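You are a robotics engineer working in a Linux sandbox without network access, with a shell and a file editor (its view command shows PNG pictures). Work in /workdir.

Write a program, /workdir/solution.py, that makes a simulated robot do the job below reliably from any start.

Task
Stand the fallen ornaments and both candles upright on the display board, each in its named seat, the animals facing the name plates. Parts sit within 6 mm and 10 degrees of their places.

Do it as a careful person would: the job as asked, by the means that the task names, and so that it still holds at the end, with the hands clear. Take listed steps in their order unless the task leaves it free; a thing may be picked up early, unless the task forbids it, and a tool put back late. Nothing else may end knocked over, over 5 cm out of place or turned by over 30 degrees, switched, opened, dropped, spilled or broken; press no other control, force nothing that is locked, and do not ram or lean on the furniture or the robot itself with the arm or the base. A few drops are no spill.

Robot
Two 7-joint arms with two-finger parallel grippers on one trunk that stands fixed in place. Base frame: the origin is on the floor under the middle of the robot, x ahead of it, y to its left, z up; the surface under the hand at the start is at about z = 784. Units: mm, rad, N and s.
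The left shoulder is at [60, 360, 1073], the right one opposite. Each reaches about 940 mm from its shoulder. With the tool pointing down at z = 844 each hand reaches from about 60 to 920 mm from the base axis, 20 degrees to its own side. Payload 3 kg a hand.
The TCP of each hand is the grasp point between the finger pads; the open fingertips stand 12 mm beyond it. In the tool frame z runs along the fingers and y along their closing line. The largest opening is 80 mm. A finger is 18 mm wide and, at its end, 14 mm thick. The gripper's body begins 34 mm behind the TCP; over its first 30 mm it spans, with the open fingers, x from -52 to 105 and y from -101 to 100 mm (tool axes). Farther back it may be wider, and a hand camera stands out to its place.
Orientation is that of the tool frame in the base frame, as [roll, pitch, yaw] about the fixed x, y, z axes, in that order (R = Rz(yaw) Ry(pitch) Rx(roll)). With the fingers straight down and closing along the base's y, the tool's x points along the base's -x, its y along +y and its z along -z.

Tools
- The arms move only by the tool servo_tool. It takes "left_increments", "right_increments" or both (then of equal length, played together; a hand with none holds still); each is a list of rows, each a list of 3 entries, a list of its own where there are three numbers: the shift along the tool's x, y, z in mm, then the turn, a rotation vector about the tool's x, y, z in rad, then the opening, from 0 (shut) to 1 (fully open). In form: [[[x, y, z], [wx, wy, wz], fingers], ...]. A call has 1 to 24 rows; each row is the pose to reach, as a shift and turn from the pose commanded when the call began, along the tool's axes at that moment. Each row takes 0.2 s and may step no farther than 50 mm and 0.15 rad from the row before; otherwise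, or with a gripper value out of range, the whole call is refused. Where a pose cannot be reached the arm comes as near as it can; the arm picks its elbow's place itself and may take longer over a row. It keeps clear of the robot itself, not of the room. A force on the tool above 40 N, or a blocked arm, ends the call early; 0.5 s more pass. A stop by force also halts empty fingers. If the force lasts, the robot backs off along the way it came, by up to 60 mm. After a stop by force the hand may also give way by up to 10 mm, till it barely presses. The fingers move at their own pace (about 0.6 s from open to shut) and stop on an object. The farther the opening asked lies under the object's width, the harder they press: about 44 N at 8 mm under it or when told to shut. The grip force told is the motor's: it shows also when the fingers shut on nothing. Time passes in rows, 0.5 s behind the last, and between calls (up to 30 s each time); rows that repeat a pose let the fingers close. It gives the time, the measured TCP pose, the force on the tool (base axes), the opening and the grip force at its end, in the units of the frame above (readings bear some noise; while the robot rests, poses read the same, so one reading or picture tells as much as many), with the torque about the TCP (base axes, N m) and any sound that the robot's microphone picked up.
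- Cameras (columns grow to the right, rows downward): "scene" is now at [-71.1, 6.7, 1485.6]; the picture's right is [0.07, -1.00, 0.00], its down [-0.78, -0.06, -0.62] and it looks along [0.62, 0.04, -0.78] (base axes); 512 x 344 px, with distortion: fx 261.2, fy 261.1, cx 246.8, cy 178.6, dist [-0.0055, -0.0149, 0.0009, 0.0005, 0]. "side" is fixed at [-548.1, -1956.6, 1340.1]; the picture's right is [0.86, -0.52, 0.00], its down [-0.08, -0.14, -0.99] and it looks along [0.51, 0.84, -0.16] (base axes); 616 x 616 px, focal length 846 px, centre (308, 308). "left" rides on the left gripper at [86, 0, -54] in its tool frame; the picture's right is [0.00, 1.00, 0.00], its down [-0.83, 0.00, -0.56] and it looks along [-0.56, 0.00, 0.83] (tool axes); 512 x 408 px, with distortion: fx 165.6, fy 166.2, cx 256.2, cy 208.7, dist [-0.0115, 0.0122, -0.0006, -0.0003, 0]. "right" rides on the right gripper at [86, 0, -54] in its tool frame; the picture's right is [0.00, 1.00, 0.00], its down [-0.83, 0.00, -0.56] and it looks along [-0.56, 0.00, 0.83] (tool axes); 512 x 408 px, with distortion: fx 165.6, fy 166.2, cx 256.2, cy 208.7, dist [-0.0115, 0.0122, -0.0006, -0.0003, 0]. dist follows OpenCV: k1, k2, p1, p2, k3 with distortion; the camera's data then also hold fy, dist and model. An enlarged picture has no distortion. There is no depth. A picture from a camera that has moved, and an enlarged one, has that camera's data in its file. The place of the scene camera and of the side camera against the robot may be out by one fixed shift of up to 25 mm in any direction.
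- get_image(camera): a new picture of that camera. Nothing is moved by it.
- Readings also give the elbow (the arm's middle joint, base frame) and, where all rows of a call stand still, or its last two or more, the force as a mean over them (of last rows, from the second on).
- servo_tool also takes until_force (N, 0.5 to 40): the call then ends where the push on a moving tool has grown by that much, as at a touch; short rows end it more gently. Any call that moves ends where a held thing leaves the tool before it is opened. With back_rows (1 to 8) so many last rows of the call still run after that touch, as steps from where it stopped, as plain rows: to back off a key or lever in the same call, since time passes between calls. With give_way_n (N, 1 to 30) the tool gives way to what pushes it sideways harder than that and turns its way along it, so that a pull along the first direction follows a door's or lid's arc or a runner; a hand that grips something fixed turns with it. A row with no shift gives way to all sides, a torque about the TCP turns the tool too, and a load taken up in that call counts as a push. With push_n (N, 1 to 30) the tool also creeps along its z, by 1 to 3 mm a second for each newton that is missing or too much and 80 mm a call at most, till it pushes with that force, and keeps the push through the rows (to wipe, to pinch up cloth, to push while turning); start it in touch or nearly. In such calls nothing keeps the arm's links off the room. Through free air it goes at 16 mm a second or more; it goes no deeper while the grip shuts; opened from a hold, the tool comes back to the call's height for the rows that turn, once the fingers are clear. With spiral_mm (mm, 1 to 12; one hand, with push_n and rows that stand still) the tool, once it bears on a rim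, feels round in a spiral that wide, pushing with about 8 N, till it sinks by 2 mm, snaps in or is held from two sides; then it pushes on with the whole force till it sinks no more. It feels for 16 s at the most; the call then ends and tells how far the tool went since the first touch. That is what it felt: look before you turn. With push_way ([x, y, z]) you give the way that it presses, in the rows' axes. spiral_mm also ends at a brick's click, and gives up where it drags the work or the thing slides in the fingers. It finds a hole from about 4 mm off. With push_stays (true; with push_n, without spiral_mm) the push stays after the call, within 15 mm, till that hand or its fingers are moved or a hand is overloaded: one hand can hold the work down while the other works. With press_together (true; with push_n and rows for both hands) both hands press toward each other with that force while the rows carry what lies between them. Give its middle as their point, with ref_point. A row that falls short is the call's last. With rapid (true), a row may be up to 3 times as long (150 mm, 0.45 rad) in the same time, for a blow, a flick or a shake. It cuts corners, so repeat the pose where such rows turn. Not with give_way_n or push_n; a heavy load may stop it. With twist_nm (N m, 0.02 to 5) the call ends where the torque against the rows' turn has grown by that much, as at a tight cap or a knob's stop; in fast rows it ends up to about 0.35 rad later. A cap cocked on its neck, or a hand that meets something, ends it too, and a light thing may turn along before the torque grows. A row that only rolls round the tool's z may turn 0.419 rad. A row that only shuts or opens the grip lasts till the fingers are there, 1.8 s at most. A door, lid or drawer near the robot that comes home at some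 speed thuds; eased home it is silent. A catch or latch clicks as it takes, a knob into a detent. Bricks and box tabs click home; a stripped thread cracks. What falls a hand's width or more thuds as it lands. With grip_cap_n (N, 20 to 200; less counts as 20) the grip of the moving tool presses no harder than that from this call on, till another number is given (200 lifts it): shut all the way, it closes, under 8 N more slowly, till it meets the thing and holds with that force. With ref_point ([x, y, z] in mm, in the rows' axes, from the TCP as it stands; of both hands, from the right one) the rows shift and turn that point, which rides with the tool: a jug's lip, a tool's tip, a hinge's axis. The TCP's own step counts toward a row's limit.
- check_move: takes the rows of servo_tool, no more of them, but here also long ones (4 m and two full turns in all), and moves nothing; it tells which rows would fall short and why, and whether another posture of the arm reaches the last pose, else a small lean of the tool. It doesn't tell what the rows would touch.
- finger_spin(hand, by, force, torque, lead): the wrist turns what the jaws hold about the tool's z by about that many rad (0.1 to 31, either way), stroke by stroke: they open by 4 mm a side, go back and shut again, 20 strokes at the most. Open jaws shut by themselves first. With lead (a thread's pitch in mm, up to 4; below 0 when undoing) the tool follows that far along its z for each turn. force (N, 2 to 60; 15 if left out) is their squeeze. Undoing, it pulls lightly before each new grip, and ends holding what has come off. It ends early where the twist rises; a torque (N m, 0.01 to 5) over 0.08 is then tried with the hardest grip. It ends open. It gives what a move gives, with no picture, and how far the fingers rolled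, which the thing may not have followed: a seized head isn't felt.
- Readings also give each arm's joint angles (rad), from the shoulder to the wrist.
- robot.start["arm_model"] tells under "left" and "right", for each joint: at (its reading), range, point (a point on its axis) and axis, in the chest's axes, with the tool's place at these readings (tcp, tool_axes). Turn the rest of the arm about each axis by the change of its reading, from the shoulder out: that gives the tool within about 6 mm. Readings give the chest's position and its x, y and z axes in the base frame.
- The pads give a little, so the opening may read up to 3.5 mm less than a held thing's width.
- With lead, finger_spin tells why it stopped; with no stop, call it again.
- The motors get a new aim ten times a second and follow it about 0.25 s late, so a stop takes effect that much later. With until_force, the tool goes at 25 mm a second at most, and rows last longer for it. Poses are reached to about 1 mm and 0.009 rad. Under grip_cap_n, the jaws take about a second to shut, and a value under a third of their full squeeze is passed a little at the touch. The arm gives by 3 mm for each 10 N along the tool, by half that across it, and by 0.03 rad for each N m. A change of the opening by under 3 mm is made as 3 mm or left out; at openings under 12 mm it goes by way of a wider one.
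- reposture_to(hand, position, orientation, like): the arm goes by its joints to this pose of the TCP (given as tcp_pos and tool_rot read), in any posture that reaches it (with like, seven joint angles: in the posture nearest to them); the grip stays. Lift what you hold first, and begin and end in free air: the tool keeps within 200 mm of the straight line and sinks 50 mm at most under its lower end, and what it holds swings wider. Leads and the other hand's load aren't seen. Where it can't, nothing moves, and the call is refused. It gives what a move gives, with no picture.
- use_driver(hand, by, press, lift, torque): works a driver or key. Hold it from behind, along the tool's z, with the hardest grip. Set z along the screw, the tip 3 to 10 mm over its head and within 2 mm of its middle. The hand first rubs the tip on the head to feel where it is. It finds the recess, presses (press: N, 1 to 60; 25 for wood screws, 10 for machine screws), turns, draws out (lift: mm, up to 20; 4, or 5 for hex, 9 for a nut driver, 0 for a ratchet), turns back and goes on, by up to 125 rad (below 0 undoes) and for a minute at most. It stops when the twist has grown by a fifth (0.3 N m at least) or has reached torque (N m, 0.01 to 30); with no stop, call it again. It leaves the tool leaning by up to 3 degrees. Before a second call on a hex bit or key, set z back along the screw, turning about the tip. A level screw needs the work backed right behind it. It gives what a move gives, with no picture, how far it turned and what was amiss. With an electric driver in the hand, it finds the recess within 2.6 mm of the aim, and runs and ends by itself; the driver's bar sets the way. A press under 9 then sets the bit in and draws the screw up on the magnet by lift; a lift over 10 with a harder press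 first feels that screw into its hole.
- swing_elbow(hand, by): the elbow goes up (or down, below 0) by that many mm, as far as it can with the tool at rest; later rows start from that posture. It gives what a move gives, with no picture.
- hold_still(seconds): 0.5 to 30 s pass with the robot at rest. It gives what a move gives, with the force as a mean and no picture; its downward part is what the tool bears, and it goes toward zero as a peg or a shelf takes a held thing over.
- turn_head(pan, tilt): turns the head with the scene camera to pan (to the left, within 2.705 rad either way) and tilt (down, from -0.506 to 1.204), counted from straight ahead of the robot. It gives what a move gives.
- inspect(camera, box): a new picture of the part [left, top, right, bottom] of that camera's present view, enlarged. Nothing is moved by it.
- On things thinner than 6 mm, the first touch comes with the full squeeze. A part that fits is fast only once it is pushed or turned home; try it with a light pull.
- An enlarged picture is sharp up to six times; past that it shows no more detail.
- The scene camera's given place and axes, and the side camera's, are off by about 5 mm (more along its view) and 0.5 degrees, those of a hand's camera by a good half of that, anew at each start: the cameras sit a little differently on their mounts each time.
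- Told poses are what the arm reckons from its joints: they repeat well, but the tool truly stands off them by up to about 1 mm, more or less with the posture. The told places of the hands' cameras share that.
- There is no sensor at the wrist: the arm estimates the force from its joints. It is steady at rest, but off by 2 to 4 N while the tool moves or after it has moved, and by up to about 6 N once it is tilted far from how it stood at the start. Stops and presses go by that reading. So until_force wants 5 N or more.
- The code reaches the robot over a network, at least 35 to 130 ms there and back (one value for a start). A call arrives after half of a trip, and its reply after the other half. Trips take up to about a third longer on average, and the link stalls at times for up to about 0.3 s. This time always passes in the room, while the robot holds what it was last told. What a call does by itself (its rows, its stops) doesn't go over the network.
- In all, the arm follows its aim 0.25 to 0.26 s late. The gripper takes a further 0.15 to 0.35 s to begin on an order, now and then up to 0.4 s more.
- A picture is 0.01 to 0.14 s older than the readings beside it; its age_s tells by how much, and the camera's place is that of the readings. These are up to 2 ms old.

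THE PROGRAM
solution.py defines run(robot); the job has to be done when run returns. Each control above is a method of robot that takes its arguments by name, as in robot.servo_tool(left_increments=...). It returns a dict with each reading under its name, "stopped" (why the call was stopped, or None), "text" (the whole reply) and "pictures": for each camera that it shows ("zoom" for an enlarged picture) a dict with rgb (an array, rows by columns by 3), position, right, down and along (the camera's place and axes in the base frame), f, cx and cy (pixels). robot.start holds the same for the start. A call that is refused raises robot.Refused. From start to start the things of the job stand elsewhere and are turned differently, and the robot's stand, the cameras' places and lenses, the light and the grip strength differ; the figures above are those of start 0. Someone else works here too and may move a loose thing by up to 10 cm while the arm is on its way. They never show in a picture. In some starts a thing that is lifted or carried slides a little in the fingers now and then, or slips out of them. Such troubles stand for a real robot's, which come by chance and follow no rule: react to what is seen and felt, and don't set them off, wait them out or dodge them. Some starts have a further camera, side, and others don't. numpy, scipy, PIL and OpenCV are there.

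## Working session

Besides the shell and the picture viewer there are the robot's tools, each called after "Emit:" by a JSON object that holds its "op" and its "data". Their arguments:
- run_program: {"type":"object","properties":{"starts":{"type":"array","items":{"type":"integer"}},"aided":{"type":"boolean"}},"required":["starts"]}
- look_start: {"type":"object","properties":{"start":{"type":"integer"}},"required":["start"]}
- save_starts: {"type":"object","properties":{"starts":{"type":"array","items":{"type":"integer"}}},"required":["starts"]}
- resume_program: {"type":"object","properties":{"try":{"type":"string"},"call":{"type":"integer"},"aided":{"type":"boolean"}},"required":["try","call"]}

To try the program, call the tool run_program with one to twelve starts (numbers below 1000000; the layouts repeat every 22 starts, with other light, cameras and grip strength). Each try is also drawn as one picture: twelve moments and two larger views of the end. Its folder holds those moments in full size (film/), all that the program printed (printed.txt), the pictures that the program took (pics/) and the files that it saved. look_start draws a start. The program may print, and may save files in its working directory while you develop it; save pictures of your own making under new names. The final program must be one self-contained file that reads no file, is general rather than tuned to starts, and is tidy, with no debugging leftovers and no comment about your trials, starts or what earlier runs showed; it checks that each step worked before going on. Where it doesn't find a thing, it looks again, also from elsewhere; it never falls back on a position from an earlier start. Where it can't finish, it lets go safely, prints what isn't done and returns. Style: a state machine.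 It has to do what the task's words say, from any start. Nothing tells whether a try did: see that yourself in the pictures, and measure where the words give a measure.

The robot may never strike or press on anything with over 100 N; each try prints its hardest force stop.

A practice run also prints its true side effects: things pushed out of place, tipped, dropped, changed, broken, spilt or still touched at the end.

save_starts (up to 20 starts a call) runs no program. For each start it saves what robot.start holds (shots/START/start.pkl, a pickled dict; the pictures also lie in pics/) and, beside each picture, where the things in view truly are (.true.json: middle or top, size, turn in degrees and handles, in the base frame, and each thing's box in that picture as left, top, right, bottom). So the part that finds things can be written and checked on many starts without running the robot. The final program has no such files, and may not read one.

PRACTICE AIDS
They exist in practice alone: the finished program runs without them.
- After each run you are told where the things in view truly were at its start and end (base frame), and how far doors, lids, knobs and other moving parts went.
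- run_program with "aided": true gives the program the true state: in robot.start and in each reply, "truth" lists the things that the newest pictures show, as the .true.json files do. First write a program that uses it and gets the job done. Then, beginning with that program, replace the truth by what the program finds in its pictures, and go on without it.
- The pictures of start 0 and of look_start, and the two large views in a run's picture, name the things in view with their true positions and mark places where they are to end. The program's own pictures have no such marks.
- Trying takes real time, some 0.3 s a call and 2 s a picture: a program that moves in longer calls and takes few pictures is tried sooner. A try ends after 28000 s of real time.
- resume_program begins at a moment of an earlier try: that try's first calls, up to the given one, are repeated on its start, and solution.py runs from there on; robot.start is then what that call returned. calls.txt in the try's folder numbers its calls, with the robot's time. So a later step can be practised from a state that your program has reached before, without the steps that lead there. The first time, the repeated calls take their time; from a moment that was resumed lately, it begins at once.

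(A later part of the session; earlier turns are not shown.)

```bash
cd /workdir && cat src/70_plans.py src/80_skills.py
```

```text
# ------------------------------------------------------------------ planning

APPROACH, HOVER = 70.0, 45.0
SEAT_LEAN, POT_SEAT_LEAN = 41, 86
STANDING_HEADROOM = 6.0
PURPOSES = {"seat": 0.0, "stand": 3.0, "pass": 3.5, "lay": 14.0, "shift": 0.0}
MEETING_PLACES = ((405, 0, 885), (385, 0, 915), (385, 0, 965))


def approaches(tools):
    return np.stack([backed(tools, distance) for distance in (APPROACH, 40, 15, 0)], 1)


def descents(tools):
    return np.stack([shifted(tools, Z * height) for height in (HOVER, 20, 0)], 1)


def clearance(obstacles, tools, opening):
    """The least clearance of the hand over each row of tool poses (n, k, 4, 4)."""
    flat = tools.reshape(-1, 4, 4)
    gaps = [obstacles.hand_gap(flat[first:first + 200], opening) for first in range(0, len(flat), 200)]
    return np.concatenate(gaps).reshape(tools.shape[:2]).min(1)


def seats_directly(shape, grasp):
    return grasp.lean <= (POT_SEAT_LEAN if shape.leafy else SEAT_LEAN) and not grasp.rough


def plan_lowering(hand, thing, grasp, places, costs, room):
    """A reach that sets the held thing down at one of the places, with this much room round it."""
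    cell, tools = hand.cell, places @ grasp.tool
    obstacles, ways = cell.obstacles(hand, thing, parked=True), descents(tools)
    others = np.vstack([(0, 0, -1e4, 0), *cell.screens(thing)])
    costs = costs + crowding(clearance(obstacles, np.concatenate([ways, approaches(tools)], 1), grasp.opening), 2, 10)
    costs += crowding(obstacles.hand_gap(ways[:, 0], grasp.opening), 5, 25) / 2
    for number in np.flatnonzero(np.isfinite(costs)):
        balls = move_balls(places[number], thing.shape.balls)
        costs[number] += crowding(ball_gaps(balls[None], others)[0], room, 2 * room + 10)
        costs[number] += crowding(obstacles.ball_gap(balls[None] + (0, 0, HOVER, 0))[0], 3, 10)
    reach = next(reaches(hand, ways, costs, obstacles, 48), None)
    if reach:
        reach.place = places[reach.number]
    return reach


def plan_seating(hand, thing, grasp):
    """A reach that sets the held thing into a free seat of its name; the reach's seat says which."""
    cell = hand.cell
    seats, places = zip(*[(seat, place) for seat in cell.free_seats(thing) for place in seat.poses(cell.board)])
    costs = np.array([grasp.lean / 30 + 0.002 * seat.centre[1] * -np.sign(hand.arm.shoulder[1]) for seat in seats])
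    reach = plan_lowering(hand, thing, grasp, np.array(places), costs, 2)
    if reach:
        reach.seat = seats[reach.number]
    return reach


def plan_putting(hand, thing, grasp, rotation):
    """A reach that puts the held thing on the free table before the board, tilted as by the rotation."""
    cell, shape = hand.cell, thing.shape
    wanted = 240 if shape.leafy else np.clip(cell.free_seats(thing)[0].centre[1], -120, 120)
    sites = list(itertools.product((-150, -200), range(-240, 241, 80), range(0, 360, 30)))
    places = np.array([cell.board @ shape.resting(turn(Z, yaw) @ rotation, (x, y, -BOARD_THICKNESS)) for x, y, yaw in sites])
    costs = np.array([abs(y - wanted) / 300 + (-150 - x) / 150 for x, y, _ in sites])
    return plan_lowering(hand, thing, grasp, places, costs, 35)


def plan_shifting(hand, thing, grasp, frame):
    """A reach that lays the thing down as it lay at this pose, but a little farther from the others."""
    def room(places):
        return ball_gaps(move_balls(np.array(places), shape.balls), others)

    cell, shape = hand.cell, thing.shape
    others, obstacles = np.vstack([(0, 0, -1e4, 0), *cell.screens(thing)]), cell.obstacles(hand, thing, parked=True)
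    shifts = np.array([(x, side * y, 0) for x in (-5, -15, -30) for y in range(30, 81, 10) for side in (1, -1)], float)
    costs = np.linalg.norm(shifts, axis=1) / 150 + crowding(-shifts[:, 0], 0, 15) / 2
    places, halfway = (np.array([shifted(frame, cell.board[:3, :3] @ shift * part) for shift in shifts]) for part in (1, 0.5))
    ways, feet = approaches(places @ grasp.tool), apply(inverse(cell.board) @ places, shape.spheres[:, :3])
    costs += crowding(room(places), 5, 100) + np.where(room(halfway) < room([frame]), np.inf, 0)
    costs += crowding(clearance(obstacles, np.concatenate([ways, shifted(halfway @ grasp.tool, Z * 12)[:, None]], 1), grasp.opening), 1, 10)
    costs += crowding((feet[..., :2] - FURNITURE[0][0][:2]).min((1, 2)), 25, 50)
    costs += crowding((np.abs(feet[..., :2]) - BOARD_HALF).max(2).min(1), 6, 12)
    reach = next(reaches(hand, ways, costs, obstacles), None)
    if reach:
        reach.place = places[reach.number]
    return reach


def mutual_gaps(one, other, relative, fine=False):
    """Gaps between two grippers, for poses (n, 4, 4) of the other in the frame of the one."""
    def gaps(gripper, frames, of):
        return gripper.boxes.distance(apply(frames, (of.fine_points if fine else of.points)[:, :3])).min(1)

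    return np.minimum(gaps(one, relative, other), gaps(other, inverse(relative), one))


def passing_gap(given, taken, relative):
    """The least gap between the grippers while the taker comes in and the giver draws back."""
    coming = np.array([backed(relative, distance) for distance in (0, 12, 30, 60)])
    going = np.array([shifted(relative, Z * distance) for distance in (0, 12, 30, 60)])
    return min(mutual_gaps(Gripper.at(given.width), Gripper.at(taken.opening), coming, True).min(),
               mutual_gaps(Gripper.at(given.opening), Gripper.at(taken.width), going, True).min())


@functools.cache
def takings(shape):
    """The grasps by which a second hand may take a thing over, as tool poses in its frame."""
    options = [(grasp, variant @ grasp.tool) for grasp in shape.grasps if seats_directly(shape, grasp)
               for variant in shape.variants(np.eye(4))]
    return [grasp for grasp, _ in options], np.array([tool for _, tool in options])


@functools.cache
def partners(shape, grasp):
    """The best grasps for taking the thing from a hand that holds it like this, with what they cost."""
    grasps, tools = takings(shape)
    relative, own = inverse(grasp.tool) @ tools, np.array([other.cost + other.lean / 30 for other in grasps])
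    narrowest = Gripper.at(min(other.opening for other in grasps))
    least, found = own + crowding(mutual_gaps(Gripper.at(grasp.width), narrowest, relative), 2.5, 10), []
    for number in np.argsort(least)[:min(60, np.isfinite(least).sum())]:
        if len(found) > 3 and least[number] > found[3][0]:
            break
        other = grasps[number]
        cost = own[number] + crowding(passing_gap(grasp, other, relative[number]), 2.5, 10)
        if np.isfinite(cost):
            found = sorted(found + [(float(cost), Grasp(tools[number], other.width, other.cost))], key=lambda one: one[0])
    return found


def meeting_poses(giver, grasp, other, upright):
    """Poses of a thing between the hands, such that each hand comes from its own side and from above."""
    ahead, side = grasp.tool[:3, 2], np.sign(giver.arm.shoulder[1])
    across = unit(other.tool[:3, 2] - ahead)
    down = -Z if upright else ahead + other.tool[:3, 2]
    own = tool_pose((grasp.tool[:3, 3] + other.tool[:3, 3]) / 2, down - across * (down @ across), across)
    attitudes = list(itertools.product((0, 30, -30, 60, -60), (0, 30, 60), (0, 25, -25)))
    frames = [pose(turn(Z, yaw) @ turn(Y, -pitch) @ turn(X, roll)) @ tool_pose((0, 0, 0), -Z, Y * side) @ inverse(own)
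              for yaw, pitch, roll in attitudes]
    tolls = (0.004, 0.04, 0.02) if upright else (0.004, 0.002, 0.004)
    costs = [np.abs(attitude) @ tolls + place[2] / 100 for place in MEETING_PLACES for attitude in attitudes]
    return np.array([shifted(frame, place) for place in MEETING_PLACES for frame in frames]), np.array(costs) - min(costs)


def plan_pass(giver, thing, grasp):
    """The giver's reach to a meeting of the hands; with it comes the taker's reach."""
    cell, taker, obstacles = giver.cell, giver.other, giver.cell.obstacles(without=thing)
    seatings = [(cost, plan_seating(taker, thing, other), other) for cost, other in partners(thing.shape, grasp)[:4]]
    for seating, other in sorted([(cost + reach.cost, other) for cost, reach, other in seatings if reach], key=lambda one: one[0]):
        frames, costs = meeting_poses(giver, grasp, other, thing.shape.leafy)
        costs += crowding(obstacles.ball_gap(move_balls(frames, thing.shape.balls)), 15, 35)
        giving, taking = approaches(frames @ grasp.tool), approaches(frames @ other.tool)
        costs += crowding(np.minimum(clearance(obstacles, giving, grasp.opening), clearance(obstacles, taking, other.opening)), 15, 35)
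        costs += sum(hand.arm.postures(ways[:, -1])[1].min(1) for hand, ways in ((giver, giving), (taker, taking))) * 0.7
        for gives in itertools.islice(reaches(giver, giving, costs, obstacles, 24), 6):
            arm = giver.solid(gives.joints[-1], gripper=False)[1]
            way, arms = taking[[gives.number]], Obstacles(obstacles.boxes.boxes, [obstacles.balls, *arm])
            takes = next(reaches(taker, way, crowding(clearance(arms, way, other.opening), 8, 20), arms), None)
            if takes and Obstacles([(np.eye(4), *ROBOT_STAND)], taker.solid(takes.joints[-1], gripper=False)[1]).hand_gap(
                    giving[gives.number], grasp.opening).min() > 8:
                gives.takes, takes.grasp = takes, other
                gives.cost = (gives.cost + takes.cost) / 2 + seating - seatings[0][0]
                return gives
    return None


def plan_onward(hand, thing, grasp, purpose, picked_at):
    if purpose == "seat":
        return plan_seating(hand, thing, grasp)
    if purpose == "pass":
        return plan_pass(hand, thing, grasp)
    if purpose == "shift":
        return plan_shifting(hand, thing, grasp, picked_at)
    return plan_putting(hand, thing, grasp, np.eye(3) if purpose == "stand" else picked_at[:3, :3])


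def purpose_cost(shape, grasp, purpose):
    """How ill a grasp suits a purpose: to seat the thing, stand it up, pass it on, lay it aside or shift it."""
    if purpose == "seat":
        return grasp.lean / 30 if seats_directly(shape, grasp) else np.inf
    if purpose == "stand":
        return float(crowding(grasp.headroom, STANDING_HEADROOM, 16))
    if purpose == "pass":
        return partners(shape, grasp)[0][0] if partners(shape, grasp) else np.inf
    return 0.0


def pick_obstacles(cell, thing):
    """What a hand must keep clear of to grip the thing, the ground that it lies on included."""
    ground = pose(None, (*thing.centre[:2], min(thing.shape.lowest(thing.pose), cell.ground(thing.centre) + 3)))
    return cell.obstacles(without=thing, more=[(ground, (-70, -70, -9), (70, 70, 0))])


def pick_options(cell, thing, rough):
    """The grasps that there is room for: each with the thing's pose that it belongs to, its way in and its cost."""
    shape, obstacles, options = thing.shape, pick_obstacles(cell, thing), []
    frames, floor = shape.variants(thing.pose), thing.shape.lowest(thing.pose)
    for grasp in [grasp for grasp in shape.grasps if rough or not grasp.rough]:
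        tools = frames @ grasp.tool
        lowest = apply(tools, Gripper.at(grasp.opening).points[:, :3])[..., 2].min(1)
        options += [(grasp, frames[k], tools[k]) for k in np.flatnonzero((lowest > floor + 1) & (tools[:, 2, 2] < 0.15))]
    if not options:
        return [], [], None, np.zeros(0)
    grasps, frames, tools = zip(*options)
    ways, openings = approaches(np.array(tools)), np.array([grasp.opening for grasp in grasps])
    costs, everything = np.array([grasp.cost for grasp in grasps]), cell.obstacles()
    for opening in set(openings):
        same = openings == opening
        passed = np.concatenate([ways[same], shifted(ways[same, -1:], Z * 30)], 1)
        costs[same] += crowding(clearance(obstacles, passed, opening), 1, 9)
        costs[same] += crowding(clearance(everything, ways[same, :1], opening), 4, 25) / 2
    return grasps, frames, ways, costs


def purpose_costs(shape, grasps, costs, purpose, bound):
    """The costs of the grasps with those of a purpose added. Passes are slow to judge, so only the likely ones are."""
    costs, totals = costs + PURPOSES[purpose], np.full(len(costs), np.inf)
    for number in np.argsort(costs)[:(costs < bound).sum()]:
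        if purpose == "pass" and np.isfinite(totals).sum() > 24 and costs[number] > totals.min():
            break
        totals[number] = costs[number] + purpose_cost(shape, grasps[number], purpose)
    return totals


def plan_pick(cell, thing, purposes):
    """The best reach to grip the thing for one of the purposes; with it come its grasp and purpose."""
    grasps, frames, ways, costs = pick_options(cell, thing, "shift" in purposes)
    best = None
    for purpose in purposes if np.isfinite(costs).any() else ():
        totals = purpose_costs(thing.shape, grasps, costs, purpose, best.cost if best else np.inf)
        for hand in cell.hands.values():
            tried = set()
            for reach in reaches(hand, ways, totals, cell.obstacles(hand, parked=True)):
                grasp = grasps[reach.number]
                if len(tried) > 8 or (best and reach.cost > best.cost):
                    break
                onward = None if grasp in tried else plan_onward(hand, thing, grasp, purpose, frames[reach.number])
                tried.add(grasp)
                if onward:
                    reach.cost += onward.cost / 2
                    reach.grasp, reach.place, reach.purpose = grasp, frames[reach.number], purpose
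                    best = reach if best is None or reach.cost < best.cost else best
                    break
    return best


# ------------------------------------------------------------------ handling

RIM_HEIGHT = 4.7
RIM_SEARCH = ((0, 0), (0, 0), (2.5, 0), (-2.5, 0), (0, 2), (0, -2))


def grip(hand, thing, grasp, frame):
    """Shuts the fingers on the thing at this pose, and checks by their opening that they hold it as meant."""
    width = hand.shut()
    least = 0.6 * thing.shape.least_width if grasp.rough else grasp.width - 9
    if not least < width < min(grasp.width + 6, grasp.opening - 3):
        raise Trouble(f"the {hand.name} hand met {width:.0f} mm in place of the {thing.name}'s {grasp.width:.0f} mm")
    off = apply(inverse(frame @ grasp.tool), hand.tool[:3, 3]) * (1, 0, 1)
    hand.load, hand.grasp = thing, Grasp(grasp.tool @ pose(None, off), grasp.width)


def close_in(hand, thing, goal):
    if hand.line(backed(goal, 45), 10, PULL_N) or hand.feel(goal) > 4:
        raise Trouble(f"the {hand.name} hand met something on its way to the {thing.name}")


def pick_up(thing, reach, views):
    """Grips the thing. Returns False, without touching it, if a last look calls for another plan."""
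    hand, grasp, shape = reach.hand, reach.grasp, thing.shape
    cell = hand.cell
    hand.other.park()
    hand.open(grasp.opening)
    reach.enter()
    views.insert(0, zoom_on(cell.cameras[hand.name], shape, thing.pose))
    locate(cell, thing, views)
    place = nearest(shape.variants(thing.pose), reach.place)
    goal = place @ grasp.tool
    if departs(goal, reach.goal, 8, 8) or clearance(pick_obstacles(cell, thing), approaches(goal[None]), grasp.opening)[0] < 0:
        return False
    close_in(hand, thing, goal)
    grip(hand, thing, grasp, place)
    thing.pose, thing.seat, thing.picked_at = None, None, place
    thing.picks += 1
    return True


def measure_load(hand, helper):
    """Sees how the held thing sits in the fingers, with the hand's own camera and one that looks from the side."""
    views = [zoom_on(camera, hand.load.shape, hand.load_pose) for camera in (helper, hand.cell.cameras[hand.name])]
    frame = fit_held(hand.load.shape, hand.load_pose, backed(hand.tool, -PAD_MIDDLE), views, hand.cell.screens())
    hand.grasp = Grasp(inverse(frame) @ hand.tool, hand.grasp.width)
    return views


def hand_over(gives):
    """Passes the held thing to the other hand. Returns False if it has moved in the fingers too far for this plan."""
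    giver, taker, grasp = gives.hand, gives.takes.hand, gives.takes.grasp
    thing, planned = giver.load, giver.grasp
    giver.travel(gives.joints[-1], gives.goal)
    taker.open(grasp.opening)
    gives.takes.enter()
    measure_load(giver, giver.cell.cameras[taker.name])
    goal = giver.load_pose @ grasp.tool
    if departs(giver.grasp.tool, planned.tool, 12, 15) or passing_gap(giver.grasp, grasp, inverse(giver.tool) @ goal) < 1:
        return False
    close_in(taker, thing, goal)
    grip(taker, thing, grasp, giver.load_pose)
    let_go(giver)
    taker.check({"stopped": None})
    return True


def let_go(hand):
    """Opens the fingers and draws the hand back along them."""
    opening = hand.grasp.opening
    hand.load = hand.grasp = None
    hand.open(opening)
    hand.line(backed(hand.tool, APPROACH), 6, PULL_N)


def post_watch(holder, goal):
    """Brings the other hand's camera to watch a setting down; if there is no room, the head's has to do."""
    reach = plan_watch(holder, goal)
    if reach:
        reach.hand.open(OPENING)
        reach.enter()
    return holder.cell.cameras[reach.hand.name if reach else "scene"]


def lower(hand, goal):
    """Feels down to the goal and a little beyond. Returns how far above it the held thing came to bear."""
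    hand.settle(shifted(goal, Z * (POCKET_DEPTH + 4)))
    hand.feel(shifted(goal, -Z * 7), 2)
    return hand.tool[2, 3] - goal[2, 3]


def set_down(reach):
    """Sets the held thing on the reach's place and returns the views of it there.

    Returns None, still holding it, if it has moved in the fingers too far for this plan.
    """
    hand, thing, place, seat = reach.hand, reach.hand.load, reach.place, reach.seat
    cell = hand.cell
    hand.other.park()
    reach.enter()
    watcher = post_watch(hand, reach.goal)
    for attempt, aside in enumerate(RIM_SEARCH):
        for height in (HOVER, 16)[bool(attempt):]:
            if hand.line(shifted(place @ hand.grasp.tool, Z * height), 6, PULL_N):
                raise Trouble(f"the {thing.name} met something on its way down")
            measure_load(hand, watcher)
            goal = place @ hand.grasp.tool
            if departs(goal, reach.goal, 15, 15) or clearance(cell.obstacles(hand), descents(goal[None]), hand.grasp.opening)[0] < 0:
                return None
        height = lower(hand, shifted(goal, (*aside, 0)))
        measure_load(hand, watcher)
        if not seat or (height < RIM_HEIGHT and sits_in(cell, seat, hand.load_pose)):
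            thing.pose = hand.load_pose
            let_go(hand)
            return [zoom_on(camera, thing.shape, thing.pose) for camera in (watcher, cell.cameras[hand.name])]
        hand.line(shifted(hand.tool, Z * 8), 4, PULL_N)
    raise Trouble(f"the {thing.name} does not go into its seat")


def shift_aside(hand):
    """Lifts the gripped thing a little and lays it down farther from the others."""
    thing, start = hand.load, hand.tool
    reach = plan_shifting(hand, thing, hand.grasp, thing.picked_at)
    if reach:
        shift = (reach.place - thing.picked_at)[:3, 3]
        hand.line(shifted(start, Z * 12 + shift * (0.5, 0, 0)), 4, PULL_N)
        hand.line(shifted(start, Z * 12 + shift), 5, PULL_N)
        hand.feel(shifted(hand.tool, Z * (start[2, 3] - hand.tool[2, 3])), 2)
    thing.pose = shifted(thing.picked_at, (hand.tool - start)[:3, 3] * (1, 1, 0))
    let_go(hand)


def sits_in(cell, seat, frame):
    """Whether a thing at this pose stands in the seat: in place, facing the right way, with no foot on the rim."""
    off = inverse(nearest(seat.poses(cell.board), frame)) @ frame
    feet = apply(off, border(np.zeros(3), seat.half - 4, seat.round)[0])
    return not departs(off, np.eye(4), 5, 180 if seat.round else 8) and is_upright(off) and feet[:, 2].max() < RIM_HEIGHT


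def check_seat(cell, thing, views):
    """Measures whether the thing stands in a free seat of its name, and notes that seat."""
    thing.seat = None
    for seat in cell.free_seats(thing) if is_upright(thing.pose) else ():
        if difference(seat.poses(cell.board)[0], thing.pose)[0] < 12 and sits_in(
                cell, seat, fit(thing.shape, thing.pose, views, SEATED_PLAY, cell.screens(thing))):
            thing.seat = seat
    return thing.seat is not None
```

```bash
cd /workdir && cat src/90_job.py; cat dev/trace.py dev/record.py
```

```text
# --------------------------------------------------------- the state machine

MOST_TROUBLES, MOST_PICKS, MOST_SHIFTS, MOST_REPLANS = 30, 9, 3, 4
WAYS_TO_SEAT, LAY, SHIFT = ("seat", "stand", "pass"), ("lay",), ("shift",)
POT_ROOM = 40.0


class Job:
    """Each state is a method that does one step, checks it and returns the next state."""

    def __init__(self, robot):
        self.cell = Cell(robot)
        self.aligned = False
        self.thing = self.purposes = self.views = self.reach = None
        self.replans = self.troubles = 0

    @property
    def holder(self):
        return next((hand for hand in self.cell.hands.values() if hand.load), None)

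    def run(self):
        state = self.align
        while state:
            try:
                state = state()
            except Trouble as trouble:
                print(f"{state.__name__}: {trouble}")
                self.troubles += 1
                if self.thing:
                    self.thing.setbacks += 1
                state = self.recover if self.troubles < MOST_TROUBLES else self.finish

    def align(self):
        align_cameras(self.cell)
        self.aligned = True
        return self.survey

    def survey(self):
        self.thing = None
        survey(self.cell)
        return self.choose

    def agenda(self):
        """What to try next, the best first: things, each with the purposes to pick it up for."""
        waiting = [thing for thing in self.cell.placed()
                   if not thing.seat and thing.setbacks < MOST_SETBACKS and thing.picks < MOST_PICKS]
        small, pots = ([thing for thing in waiting if thing.shape.leafy == leafy] for leafy in (False, True))
        in_the_way = [pot for pot in pots if not pot.shifts
                      and any(ball_gaps(thing.balls[None], pot.balls)[0] < POT_ROOM for thing in small)]
        rounds = ((in_the_way, SHIFT), (small, WAYS_TO_SEAT), (pots if small else [], SHIFT), (small, LAY), (small, SHIFT),
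                  (pots, WAYS_TO_SEAT), (pots, LAY))
        return [(thing, purposes) for things, purposes in rounds for thing in things
                if purposes != SHIFT or thing.shifts < MOST_SHIFTS]

    def choose(self):
        looks = {}
        for self.thing, self.purposes in self.agenda():
            self.views = looks[self.thing] = looks.get(self.thing) or examine(self.cell, self.thing)
            if check_seat(self.cell, self.thing, self.views):
                return self.survey
            self.reach, self.replans = plan_pick(self.cell, self.thing, self.purposes), 0
            if self.reach:
                return self.pick
        lost = [thing for thing in self.cell.things if thing.pose is None and thing.setbacks < MOST_SETBACKS]
        return self.survey if lost else self.finish

    def count_replan(self):
        self.replans += 1
        if self.replans > MOST_REPLANS:
            self.replans = 0
            raise Trouble(f"no plan for the {self.thing.name} holds")

    def pick(self):
        if not pick_up(self.thing, self.reach, self.views):
            self.count_replan()
            self.reach = plan_pick(self.cell, self.thing, self.purposes)
            return self.pick if self.reach else self.choose
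        self.purposes = (self.reach.purpose,)
        return self.shift if self.reach.purpose == "shift" else self.lift

    def shift(self):
        self.thing.shifts += 1
        shift_aside(self.holder)
        return self.recover

    def lift(self):
        self.holder.withdraw()
        return self.route

    def route(self):
        """Plans where the held thing goes next, as it now sits in the fingers."""
        hand, thing = self.holder, self.thing
        purposes = LAY if thing.setbacks >= MOST_SETBACKS else ("seat", *self.purposes, *WAYS_TO_SEAT, "lay")
        for purpose in dict.fromkeys(purposes):
            if purpose != "shift" and np.isfinite(purpose_cost(thing.shape, hand.grasp, purpose)):
                self.reach = plan_onward(hand, thing, hand.grasp, purpose, thing.picked_at)
                if self.reach:
                    return self.pass_on if purpose == "pass" else self.place
        return self.abandon

    def pass_on(self):
        if hand_over(self.reach):
            self.purposes = ("stand",)
        else:
            self.count_replan()
        self.holder.other.park()
        return self.route

    def place(self):
        self.views = set_down(self.reach)
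        if self.views:
            return self.verify
        self.count_replan()
        self.holder.other.park()
        return self.lift

    def verify(self):
        cell, thing = self.cell, self.thing
        locate(cell, thing, self.views)
        if self.reach.seat:
            if not check_seat(cell, thing, self.views):
                raise Trouble(f"the {thing.name} does not stand in its seat")
            print(f"the {thing.name} stands in its seat")
        return self.survey

    def abandon(self):
        """Lowers the held thing straight down until it bears on something, and lets go."""
        hand = self.holder
        hand.feel(shifted(hand.tool, Z * (TABLE_HEIGHT - 5 - self.thing.shape.lowest(hand.load_pose))))
        self.thing.pose = hand.load_pose
        let_go(hand)
        raise Trouble(f"there was no way on for the {self.thing.name}")

    def recover(self):
        """Frees the hands, and goes on with what one of them holds or else with a new look round."""
        for hand in self.cell.hands.values():
            if hand.lost_load:
                hand.load = hand.grasp = None
            if not hand.load and hand.fingers == 0:
                hand.open(max(hand.width + 12, 30))
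        for hand in sorted(self.cell.hands.values(), key=lambda hand: hand.load is not None) if self.cell.board is not None else ():
            hand.withdraw()
        if not self.holder:
            return self.survey if self.aligned else self.align
        self.holder.other.park()
        return self.lift if self.thing.setbacks < MOST_SETBACKS + 2 else self.abandon

    def finish(self):
        """Lets go, takes the hands clear and tells what is not done."""
        steps = [self.abandon] * bool(self.holder)
        steps += [self.cell.park_hands, *(hand.park for hand in self.cell.hands.values())] * self.aligned
        for step in steps:
            try:
                step()
            except Trouble as trouble:
                print(f"finish: {trouble}")
        undone = [thing.name for thing in self.cell.things if not thing.seat]
        print("Not done: " + ", ".join(undone) if undone else "All things stand in their seats.")


def run(robot):
    Job(robot).run()

# ---- development tracing
NAMES={'spray':'spray','candle':'gold candle','flowers':'flower pot'}
def truth_of(c,name,near):
    T=[x for x in c.readings.get('truth') or () if NAMES.get(name,name) in x['name']]
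    return min(T,key=lambda x:np.linalg.norm(x['centre']-near)) if T else None
def vs_truth(c,name,frame):
    if frame is None: return None
    ce=apply(frame,SHAPES[name].centre); x=truth_of(c,name,ce)
    return x and f"err{(ce-x['centre']).round(1)} tilt {math.degrees(math.acos(min(1,frame[2,2]))):.0f}/{x['tilt']} yaw {math.degrees(math.atan2(frame[1,0],frame[0,0])):.0f}/{x['yaw']}"
CALLS=[0]; T0=time.time()
_call=Cell.call
def _c(s,control,**a):
    CALLS[0]+=1; r=_call(s,control,**a)
    if r['stopped']: 
        h=a.get('hand') or ('left' if 'left_increments' in a else 'right')
        log('      stop',CALLS[0],control,h,r['stopped'][:70],np.array(r[h+'_tcp_pos']),np.array(r[h+'_contact_force']))
    snd=[l for l in r['text'].split('\n') if 'sound' in l.lower() or 'heard' in l.lower()]
    if snd: log('      SOUND',CALLS[0],snd)
    return r
Cell.call=_c
def wrap_state(name):
    f=getattr(Job,name)
    @functools.wraps(f)
    def g(s):
        TAG[0]=name+' '+(s.thing.name if s.thing else ''); t=time.process_time()
        log(f"{name} {s.thing.name if s.thing else ''} call {CALLS[0]} view {len(REC)} t {s.cell.readings['time_s']:.0f} real {time.time()-T0:.0f}")
        try: r=f(s)
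        except Trouble as e: log('   TROUBLE',e); raise
        if name in('choose','route') and s.reach and r.__name__ in('pick','place','pass_on'):
            q=s.reach; g_=q.grasp or (q.takes and q.takes.grasp)
            log('   plan',s.thing.name,q.hand.name,q.purpose or r.__name__,f'cost {q.cost:.1f}',six(q.goal).round(),g_ and f'at {g_.tool[:3,3].round()} lean {g_.lean:.0f} w {g_.width:.0f}')
        if name=='survey':
            log('   '+'; '.join(f"{t.name} {'SEAT' if t.seat else None if t.pose is None else t.centre.round()}" for t in s.cell.things))
        if name=='verify' and STOP_AFTER and s.thing.name==STOP_AFTER: return None
        return r
    setattr(Job,name,g)
for n in 'align survey choose pick shift lift route pass_on place verify abandon recover finish'.split(): wrap_state(n)
_locate=locate
def locate(cell,thing,views):
    old=thing.pose; _locate(cell,thing,views)
    log('   locate',thing.name,[v.number for v in views],np.array([agreement(thing.shape,thing.pose,v,cell.screens(thing)) for v in views]),'moved',np.array(difference(old,thing.pose,thing.shape.centre)),vs_truth(cell,thing.name,thing.pose))
_ml=measure_load
def measure_load(hand,*h):
    old=hand.load_pose; t=time.process_time(); v=_ml(hand,*h); d=inverse(hand.tool)@hand.load_pose@inverse(old)@hand.tool
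    log('   load',hand.load.name,[x.number for x in v],np.array([agreement(hand.load.shape,hand.load_pose,x,hand.cell.screens()) for x in v]),'moved',six(d).round(1),vs_truth(hand.cell,hand.load.name,hand.load_pose),f'w {hand.width} {time.process_time()-t:.1f}s')
    for x in v: REC[x.number]['fitted']=(hand.load.name,hand.load_pose)
    return v
_grip=grip
def grip(hand,thing,grasp,frame):
    log('   grip off',six(inverse(frame@grasp.tool)@hand.tool).round(1),'force',hand.reading('contact_force'))
    _grip(hand,thing,grasp,frame); log('   grip',hand.width,round(grasp.width,1),hand.reading('gripper_force'),hand.reading('contact_force'))
_lower=lower
def lower(hand,goal):
    r=_lower(hand,goal); log('   lower',round(r,1),six(inverse(goal)@hand.tool).round(1),hand.reading('contact_force')); return r
_cal=calibrate
def calibrate(board,views,bp,cp,screens=()):
    b,m=_cal(board,views,bp,cp,screens)
    if len(views)>1 or m<0.7: log('   board',[v.number for v in views],six(inverse(board)@b),round(m,2))
    if len(views)==1 and m>0.6: REC[views[0].number]['anchor']=board@inverse(b)
    return b,m
_si=sits_in
def sits_in(cell,seat,frame):
    r=_si(cell,seat,frame); log('   sits',r,six(inverse(nearest(seat.poses(cell.board),frame))@frame).round(1),vs_truth(cell,seat.name,frame)); return r
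_pw=plan_watch
def plan_watch(holder,goal):
    t=time.process_time(); r=_pw(holder,goal)
    log('   watch',r and (round(r.cost,1),(apply(r.goal,holder.cell.cameras[r.hand.name].mount[:3,3])-goal[:3,3]).round()),f'{time.process_time()-t:.1f}s'); return r
_pg=passing_gap
STOP_AFTER=None
def run(robot):
    j=Job(robot)
    try: j.run()
    finally: dump(j.cell); log('end',CALLS[0],len(REC),j.cell.readings['time_s'],time.time()-T0,time.process_time())

import pickle,time
np.set_printoptions(precision=2,suppress=True,linewidth=200)
def six(T): return np.r_[T[:3,3],Rotation.from_matrix(T[:3,:3]).as_euler('xyz',degrees=True)]
REC=[]; TAG=['']; LOG=open('log.txt','w')
def log(*a): print(*a,file=LOG,flush=True)
_vi=View.__init__
def _vinit(s,camera,picture,boxes,balls):
    _vi(s,camera,picture,boxes,balls); c=camera.cell; s.number=len(REC)
    REC.append(dict(picture={**{k:picture[k] for k in('position','right','down','along','f','cx','cy')},'jpg':cv2.imencode('.jpg',picture['rgb'],[cv2.IMWRITE_JPEG_QUALITY,97,cv2.IMWRITE_JPEG_SAMPLING_FACTOR,cv2.IMWRITE_JPEG_SAMPLING_FACTOR_444])[1]},cam=camera.name,boxes=boxes,balls=balls,tag=TAG[0],
      truth=c.readings.get('truth'),error=camera.error.copy(),cast=camera.cast.copy(),board=c.board,time=c.readings['time_s'],
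      things=[(t.name,t.pose) for t in c.things],seats=[t.seat and SEATS.index(t.seat) for t in c.things],freshener=c.freshener,hands={n:(h.tool,h.width,h.joints,h.load and h.load.name,h.load and h.load_pose) for n,h in c.hands.items()}))
View.__init__=_vinit
def dump(c):
    pickle.dump(dict(views=REC,board=c.board,errors={n:k.error for n,k in c.cameras.items()},casts={n:k.cast for n,k in c.cameras.items()},
       start={k:v for k,v in c.robot.start.items() if k!='pictures'}),open('rec.pkl','wb'))
```

```bash
cd /workdir && ls /tmp/*.py; cat /tmp/potfit.py; cat dev/offline.py | head -80; cat tools/sub.py; cat dev/resume.py dev/only.py
```

```text
/tmp/a.py
/tmp/a2.py
/tmp/all_1115.py
/tmp/all_1116.py
/tmp/all_1143.py
/tmp/all_1162.py
/tmp/all_1197.py
/tmp/all_1373.py
/tmp/all_1374.py
/tmp/all_1647.py
/tmp/all_1652.py
/tmp/all_1674.py
/tmp/all_1696.py
/tmp/all_1720.py
/tmp/all_1855.py
/tmp/all_1877.py
/tmp/all_1898.py
/tmp/all_1918.py
/tmp/all_1940.py
/tmp/all_1944.py
/tmp/all_1967.py
/tmp/all_1971.py
/tmp/all_1991.py
/tmp/all_2011.py
/tmp/all_2036.py
/tmp/all_2057.py
/tmp/all_2081.py
/tmp/all_2144.py
/tmp/all_2162.py
/tmp/all_2183.py
/tmp/all_2208.py
/tmp/all_2230.py
/tmp/all_2307.py
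/tmp/all_2337.py
/tmp/all_2360.py
/tmp/all_2379.py
/tmp/all_2387.py
/tmp/all_2398.py
/tmp/all_2408.py
/tmp/all_2428.py
/tmp/all_2429.py
/tmp/all_2563.py
/tmp/all_2564.py
/tmp/all_2620.py
/tmp/all_2621.py
/tmp/all_2702.py
/tmp/all_2703.py
/tmp/all_2708.py
/tmp/all_2749.py
/tmp/all_2750.py
/tmp/all_2861.py
/tmp/all_2882.py
/tmp/all_2901.py
/tmp/all_2964.py
/tmp/all_2982.py
/tmp/all_2987.py
/tmp/all_3008.py
/tmp/all_3032.py
/tmp/all_3056.py
/tmp/all_3059.py
/tmp/all_3099.py
/tmp/all_3125.py
/tmp/all_3145.py
/tmp/all_3171.py
/tmp/all_3191.py
/tmp/all_3217.py
/tmp/all_3237.py
/tmp/all_3243.py
/tmp/all_3267.py
/tmp/all_3469.py
/tmp/all_3493.py
/tmp/all_3516.py
/tmp/all_3535.py
/tmp/all_3561.py
/tmp/all_3582.py
/tmp/all_3600.py
/tmp/all_3619.py
/tmp/all_3621.py
/tmp/all_3640.py
/tmp/all_3643.py
/tmp/all_3660.py
/tmp/all_3662.py
/tmp/all_3683.py
/tmp/all_3684.py
/tmp/all_3704.py
/tmp/all_3709.py
/tmp/all_3722.py
/tmp/all_3740.py
/tmp/all_3758.py
/tmp/all_3777.py
/tmp/all_3822.py
/tmp/all_3865.py
/tmp/all_3889.py
/tmp/all_3907.py
/tmp/all_3929.py
/tmp/all_3948.py
/tmp/all_3965.py
/tmp/all_3969.py
/tmp/all_3990.py
/tmp/all_4267.py
/tmp/all_4288.py
/tmp/all_4317.py
/tmp/all_4336.py
/tmp/all_4551.py
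/tmp/all_4568.py
/tmp/all_4611.py
/tmp/all_4629.py
/tmp/all_4652.py
/tmp/all_4673.py
/tmp/all_4677.py
/tmp/all_4758.py
/tmp/all_4782.py
/tmp/all_4785.py
/tmp/all_978.py
/tmp/an.py
/tmp/an2.py
/tmp/an3.py
/tmp/b.py
/tmp/b2.py
/tmp/blk.py
/tmp/c.py
/tmp/crop.py
/tmp/foc.py
/tmp/fr.py
/tmp/full.py
/tmp/l.py
/tmp/p.py
/tmp/p1.py
/tmp/p2.py
/tmp/p3.py
/tmp/pairs.py
/tmp/pb.py
/tmp/pf2.py
/tmp/plan.py
/tmp/play.py
/tmp/pot.py
/tmp/potfit.py
/tmp/probe.py
/tmp/pv.py
/tmp/q.py
/tmp/t.py
/tmp/tr.py
/tmp/v.py
/tmp/x.py
/tmp/y.py
sh=SHAPES['flowers']; ims=[]; M=np.array([-47.6,-41.7,162.6])
for run in ('026_start0','026_start1','026_start13','026_start8'):
    d=load_rec(run); V=d['views']
    idx=[i for i,r in enumerate(V) if r.get('fitted',(0,))[0]=='flowers']
    for i in idx[::2][:10]:
        c=cell_at(d,i); vs=[d['view'](i),d['view'](i+1)]; h=V[i+1]['cam']; tool=V[i]['hands'][h][0]; bel=V[i]['hands'][h][4]
        if run=='026_start8' and c.on_board(bel[:3,3]): continue
        sft=[]
        for v in vs:
            v.camera.cell=c; v.told=camera_frame(v.rec['picture']); e=v.told; anchored(v.camera,v,sh,bel); sft.append((apply(v.told@inverse(e),bel[:3,3])-bel[:3,3]).round(1))
        tr=[t for t in V[i+1]['truth'] if 'flower' in t['name']][0]; scr=c.screens(); t=time.time()
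        f=fit_held(sh,bel,backed(tool,-3),vs,scr); off=np.array([518,round((c.board[1,3]-5)/10)*10+5,801])-c.board[:3,3]
        print(run[4:],i,*sft,np.array([agreement(sh,f,v,scr) for v in vs]),six(inverse(nearest(SEATS[-1].poses(c.board),f))@f).round(1) if c.on_board(f[:3,3]) else '','tilt',round(math.acos(f[2,2])/DEG,1),tr['tilt'],'mid err',(apply(f,M)+off-tr['centre']).round(0))
import pickle,sys,time,json,glob
sys.path.insert(0,'/workdir/tools')
from grid import grid
np.set_printoptions(precision=2,suppress=True,linewidth=200)
class OffCam:
    def __init__(s,name): s.cell=None; s.name=name; s.error=np.eye(4); s.cast=np.zeros(3); s.anchor=None; s.hand=name in HANDS
def old_views(run,cams):
    out=[]
    for p in pickle.load(open(f'/workdir/runs/{run}/shots.pkl','rb')):
        if p['cam'] not in cams: continue
        boxes=[]
        for h,T,w in (('left',p['TL'],p['wl']),('right',p['TR'],p['wr'])): boxes+=(Gripper.at(w).in_view if h==p['cam'] else Gripper.at(w).boxes).moved(T)
        v=View(cams[p['cam']],p,boxes,np.vstack([move_balls(T,WRIST_BALLS) for T in (p['TL'],p['TR'])])); v.tag=p['tag']; v.rgb=p['rgb']; out.append(v)
    return out
def draw(v,pts,size=320,zoom=True,cols=None):
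    uv=v.pixels(pts)
    if not len(uv): return np.zeros((size,size,3),np.uint8)
    c=(uv.min(0)+uv.max(0))/2; k=size/(np.ptp(uv,axis=0).max()*1.3)
    if not zoom: c=v.size/2; k=size/v.size.max()
    M=np.array([[k,0,size/2-k*c[0]],[0,k,size/2-k*c[1]]])
    im=cv2.warpAffine(v.rgb[:,:,::-1].copy(),M,(size,size),flags=cv2.INTER_CUBIC); im=cv2.convertScaleAbs(im,alpha=110/max(im.mean(),50))
    for i,u in enumerate(uv@M[:,:2].T+M[:,2]): cv2.circle(im,tuple((u*8).astype(int)),5,(255,0,255) if cols is None or cols[i] else (0,255,0),-1,cv2.LINE_AA,3)
    return im
def six(T): return np.r_[T[:3,3],Rotation.from_matrix(T[:3,:3]).as_euler('xyz',degrees=True)]
def load_rec(run,final=True):
    d=pickle.load(open(sorted(glob.glob(f'/workdir/runs/{run}*/rec.pkl'),key=len)[0],'rb')); cams={n:OffCam(n) for n in('left','right','scene')}
    for n,c in cams.items(): c.error=d['errors'][n]; c.cast=d['casts'][n]
    d['cams']=cams; cc=Cell.__new__(Cell); cc.board=d['board']
    for c in cams.values(): c.cell=cc
    def view(i):
        r=d['views'][i]; p=dict(r['picture']); p['rgb']=cv2.imdecode(p['jpg'],1)
        v=View(cams[r['cam']],p,[b for n,h in r['hands'].items() for b in (Gripper.at(h[1]).in_view if n==r['cam'] else Gripper.at(h[1]).boxes).moved(h[0])],r['balls']); v.rgb=p['rgb']; v.tag=r['tag']; v.rec=r; v.number=i; v.told=r.get('anchor',np.eye(4))@v.told; return v
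    d['view']=view; d['tags']=[(r['cam'],r['tag']) for r in d['views']]
    d['of']=lambda tag,hand: [view(i) for i,(c,t) in enumerate(d['tags']) if t==tag and (c!='scene')==hand]
    return d
def known(d,i,name=None,k=0):
    r=d['views'][i]; P=[p for n,p in r['things'] if n==name]; return P[k]
def screens_of(d,i,name,k=0):
    r=d['views'][i]; skip=[j for j,(n,p) in enumerate(r['things']) if n==name][k]
    return [move_balls(p,SHAPES[n].balls) for j,(n,p) in enumerate(r['things']) if j!=skip and p is not None]
def show(v,shape,frame,size=280,screens=()):
    p=shape.outline(frame,v.eye)[0]; return draw(v,p,size,cols=v.sees(p,screens))
def true_of(d,name):
    out={}
    for r in d['views']:
        for t in r['truth'] or ():
            if name in t['name'] and 'small' not in t['name'] and 'snuffer' not in t['name']: out[tuple(np.round(np.array(t['centre'])/30))]=t
    return list(out.values())
def cell_at(d,i,n=0):
    c=Cell(FakeRobot(n)); r=d['views'][i]; c.board=d['board']; c.freshener=r['freshener']
    for t,(_,p),s in zip(c.things,r['things'],r['seats']): t.pose=p; t.seat=None if s is None else SEATS[s]
    for h in c.hands.values(): c.robot.set(h.name,h.arm.outline(h.home[None])[0][0],h.home)
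    c.readings.update(c.robot.r); return c
def sub(f,a,b,n=1):
    f='/workdir/'+f; s=open(f).read(); assert s.count(a)>=1,(f,a); open(f,'w').write(s.replace(a,b) if n==0 else s.replace(a,b,n))
def between(f,a,b,new):
    f='/workdir/'+f; s=open(f).read(); i=s.index(a); j=s.index(b,i) if b else len(s); open(f,'w').write(s[:i]+new+s[j:])

# ---- development: rebuild the job from a recorded view
import glob
class Proxy:
    def __init__(s,robot,n): s.r=robot; s.start=pickle.load(open(f'/workdir/shots/{n}/start.pkl','rb'))
    def __getattr__(s,k): return getattr(s.r,k)
def restore(robot,run,view,load=None):
    d=pickle.load(open(f'/workdir/runs/{run}/rec.pkl','rb')); r=d['views'][view]
    j=Job(Proxy(robot,int(run.split('start')[1]))); c=j.cell; c.readings.update(robot.start); j.aligned=True
    c.board,c.freshener=d['board'],r['freshener']
    for n,k in c.cameras.items(): k.error,k.cast=d['errors'][n],d['casts'][n]
    for t,(_,p),s in zip(c.things,r['things'],r['seats']): t.pose=p; t.seat=None if s is None else SEATS[s]
    for n,h in c.hands.items():
        h.fingers=min(1,h.width/80); tool,w,_,name,lp=r['hands'][n]
        if name and load is not False:
            h.load=j.thing=next(t for t in c.things if t.name==name and t.pose is None); h.grasp=Grasp(inverse(lp)@tool,w+2); h.fingers=0.; h.load.picked_at=lp; j.purposes=('seat',)
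    return j
def go(j,state):
    while state:
        try: state=state()
        except Trouble as e:
            print(f"{state.__name__}: {e}"); j.troubles+=1
            if j.thing: j.thing.setbacks+=1
            state=j.recover if j.troubles<6 else j.finish

# ---- experiment: only some things, by start number
import os
START=int(os.getcwd().split('start')[-1].split('_')[0])
ONLY=PLAN.get(START)
_ag=Job.agenda
def _agenda(s): return [(t,p) for t,p in _ag(s) if not ONLY or t.name in ONLY or (t.name=='flowers' and p==SHIFT and t.shifts<1)]
Job.agenda=_agenda
```

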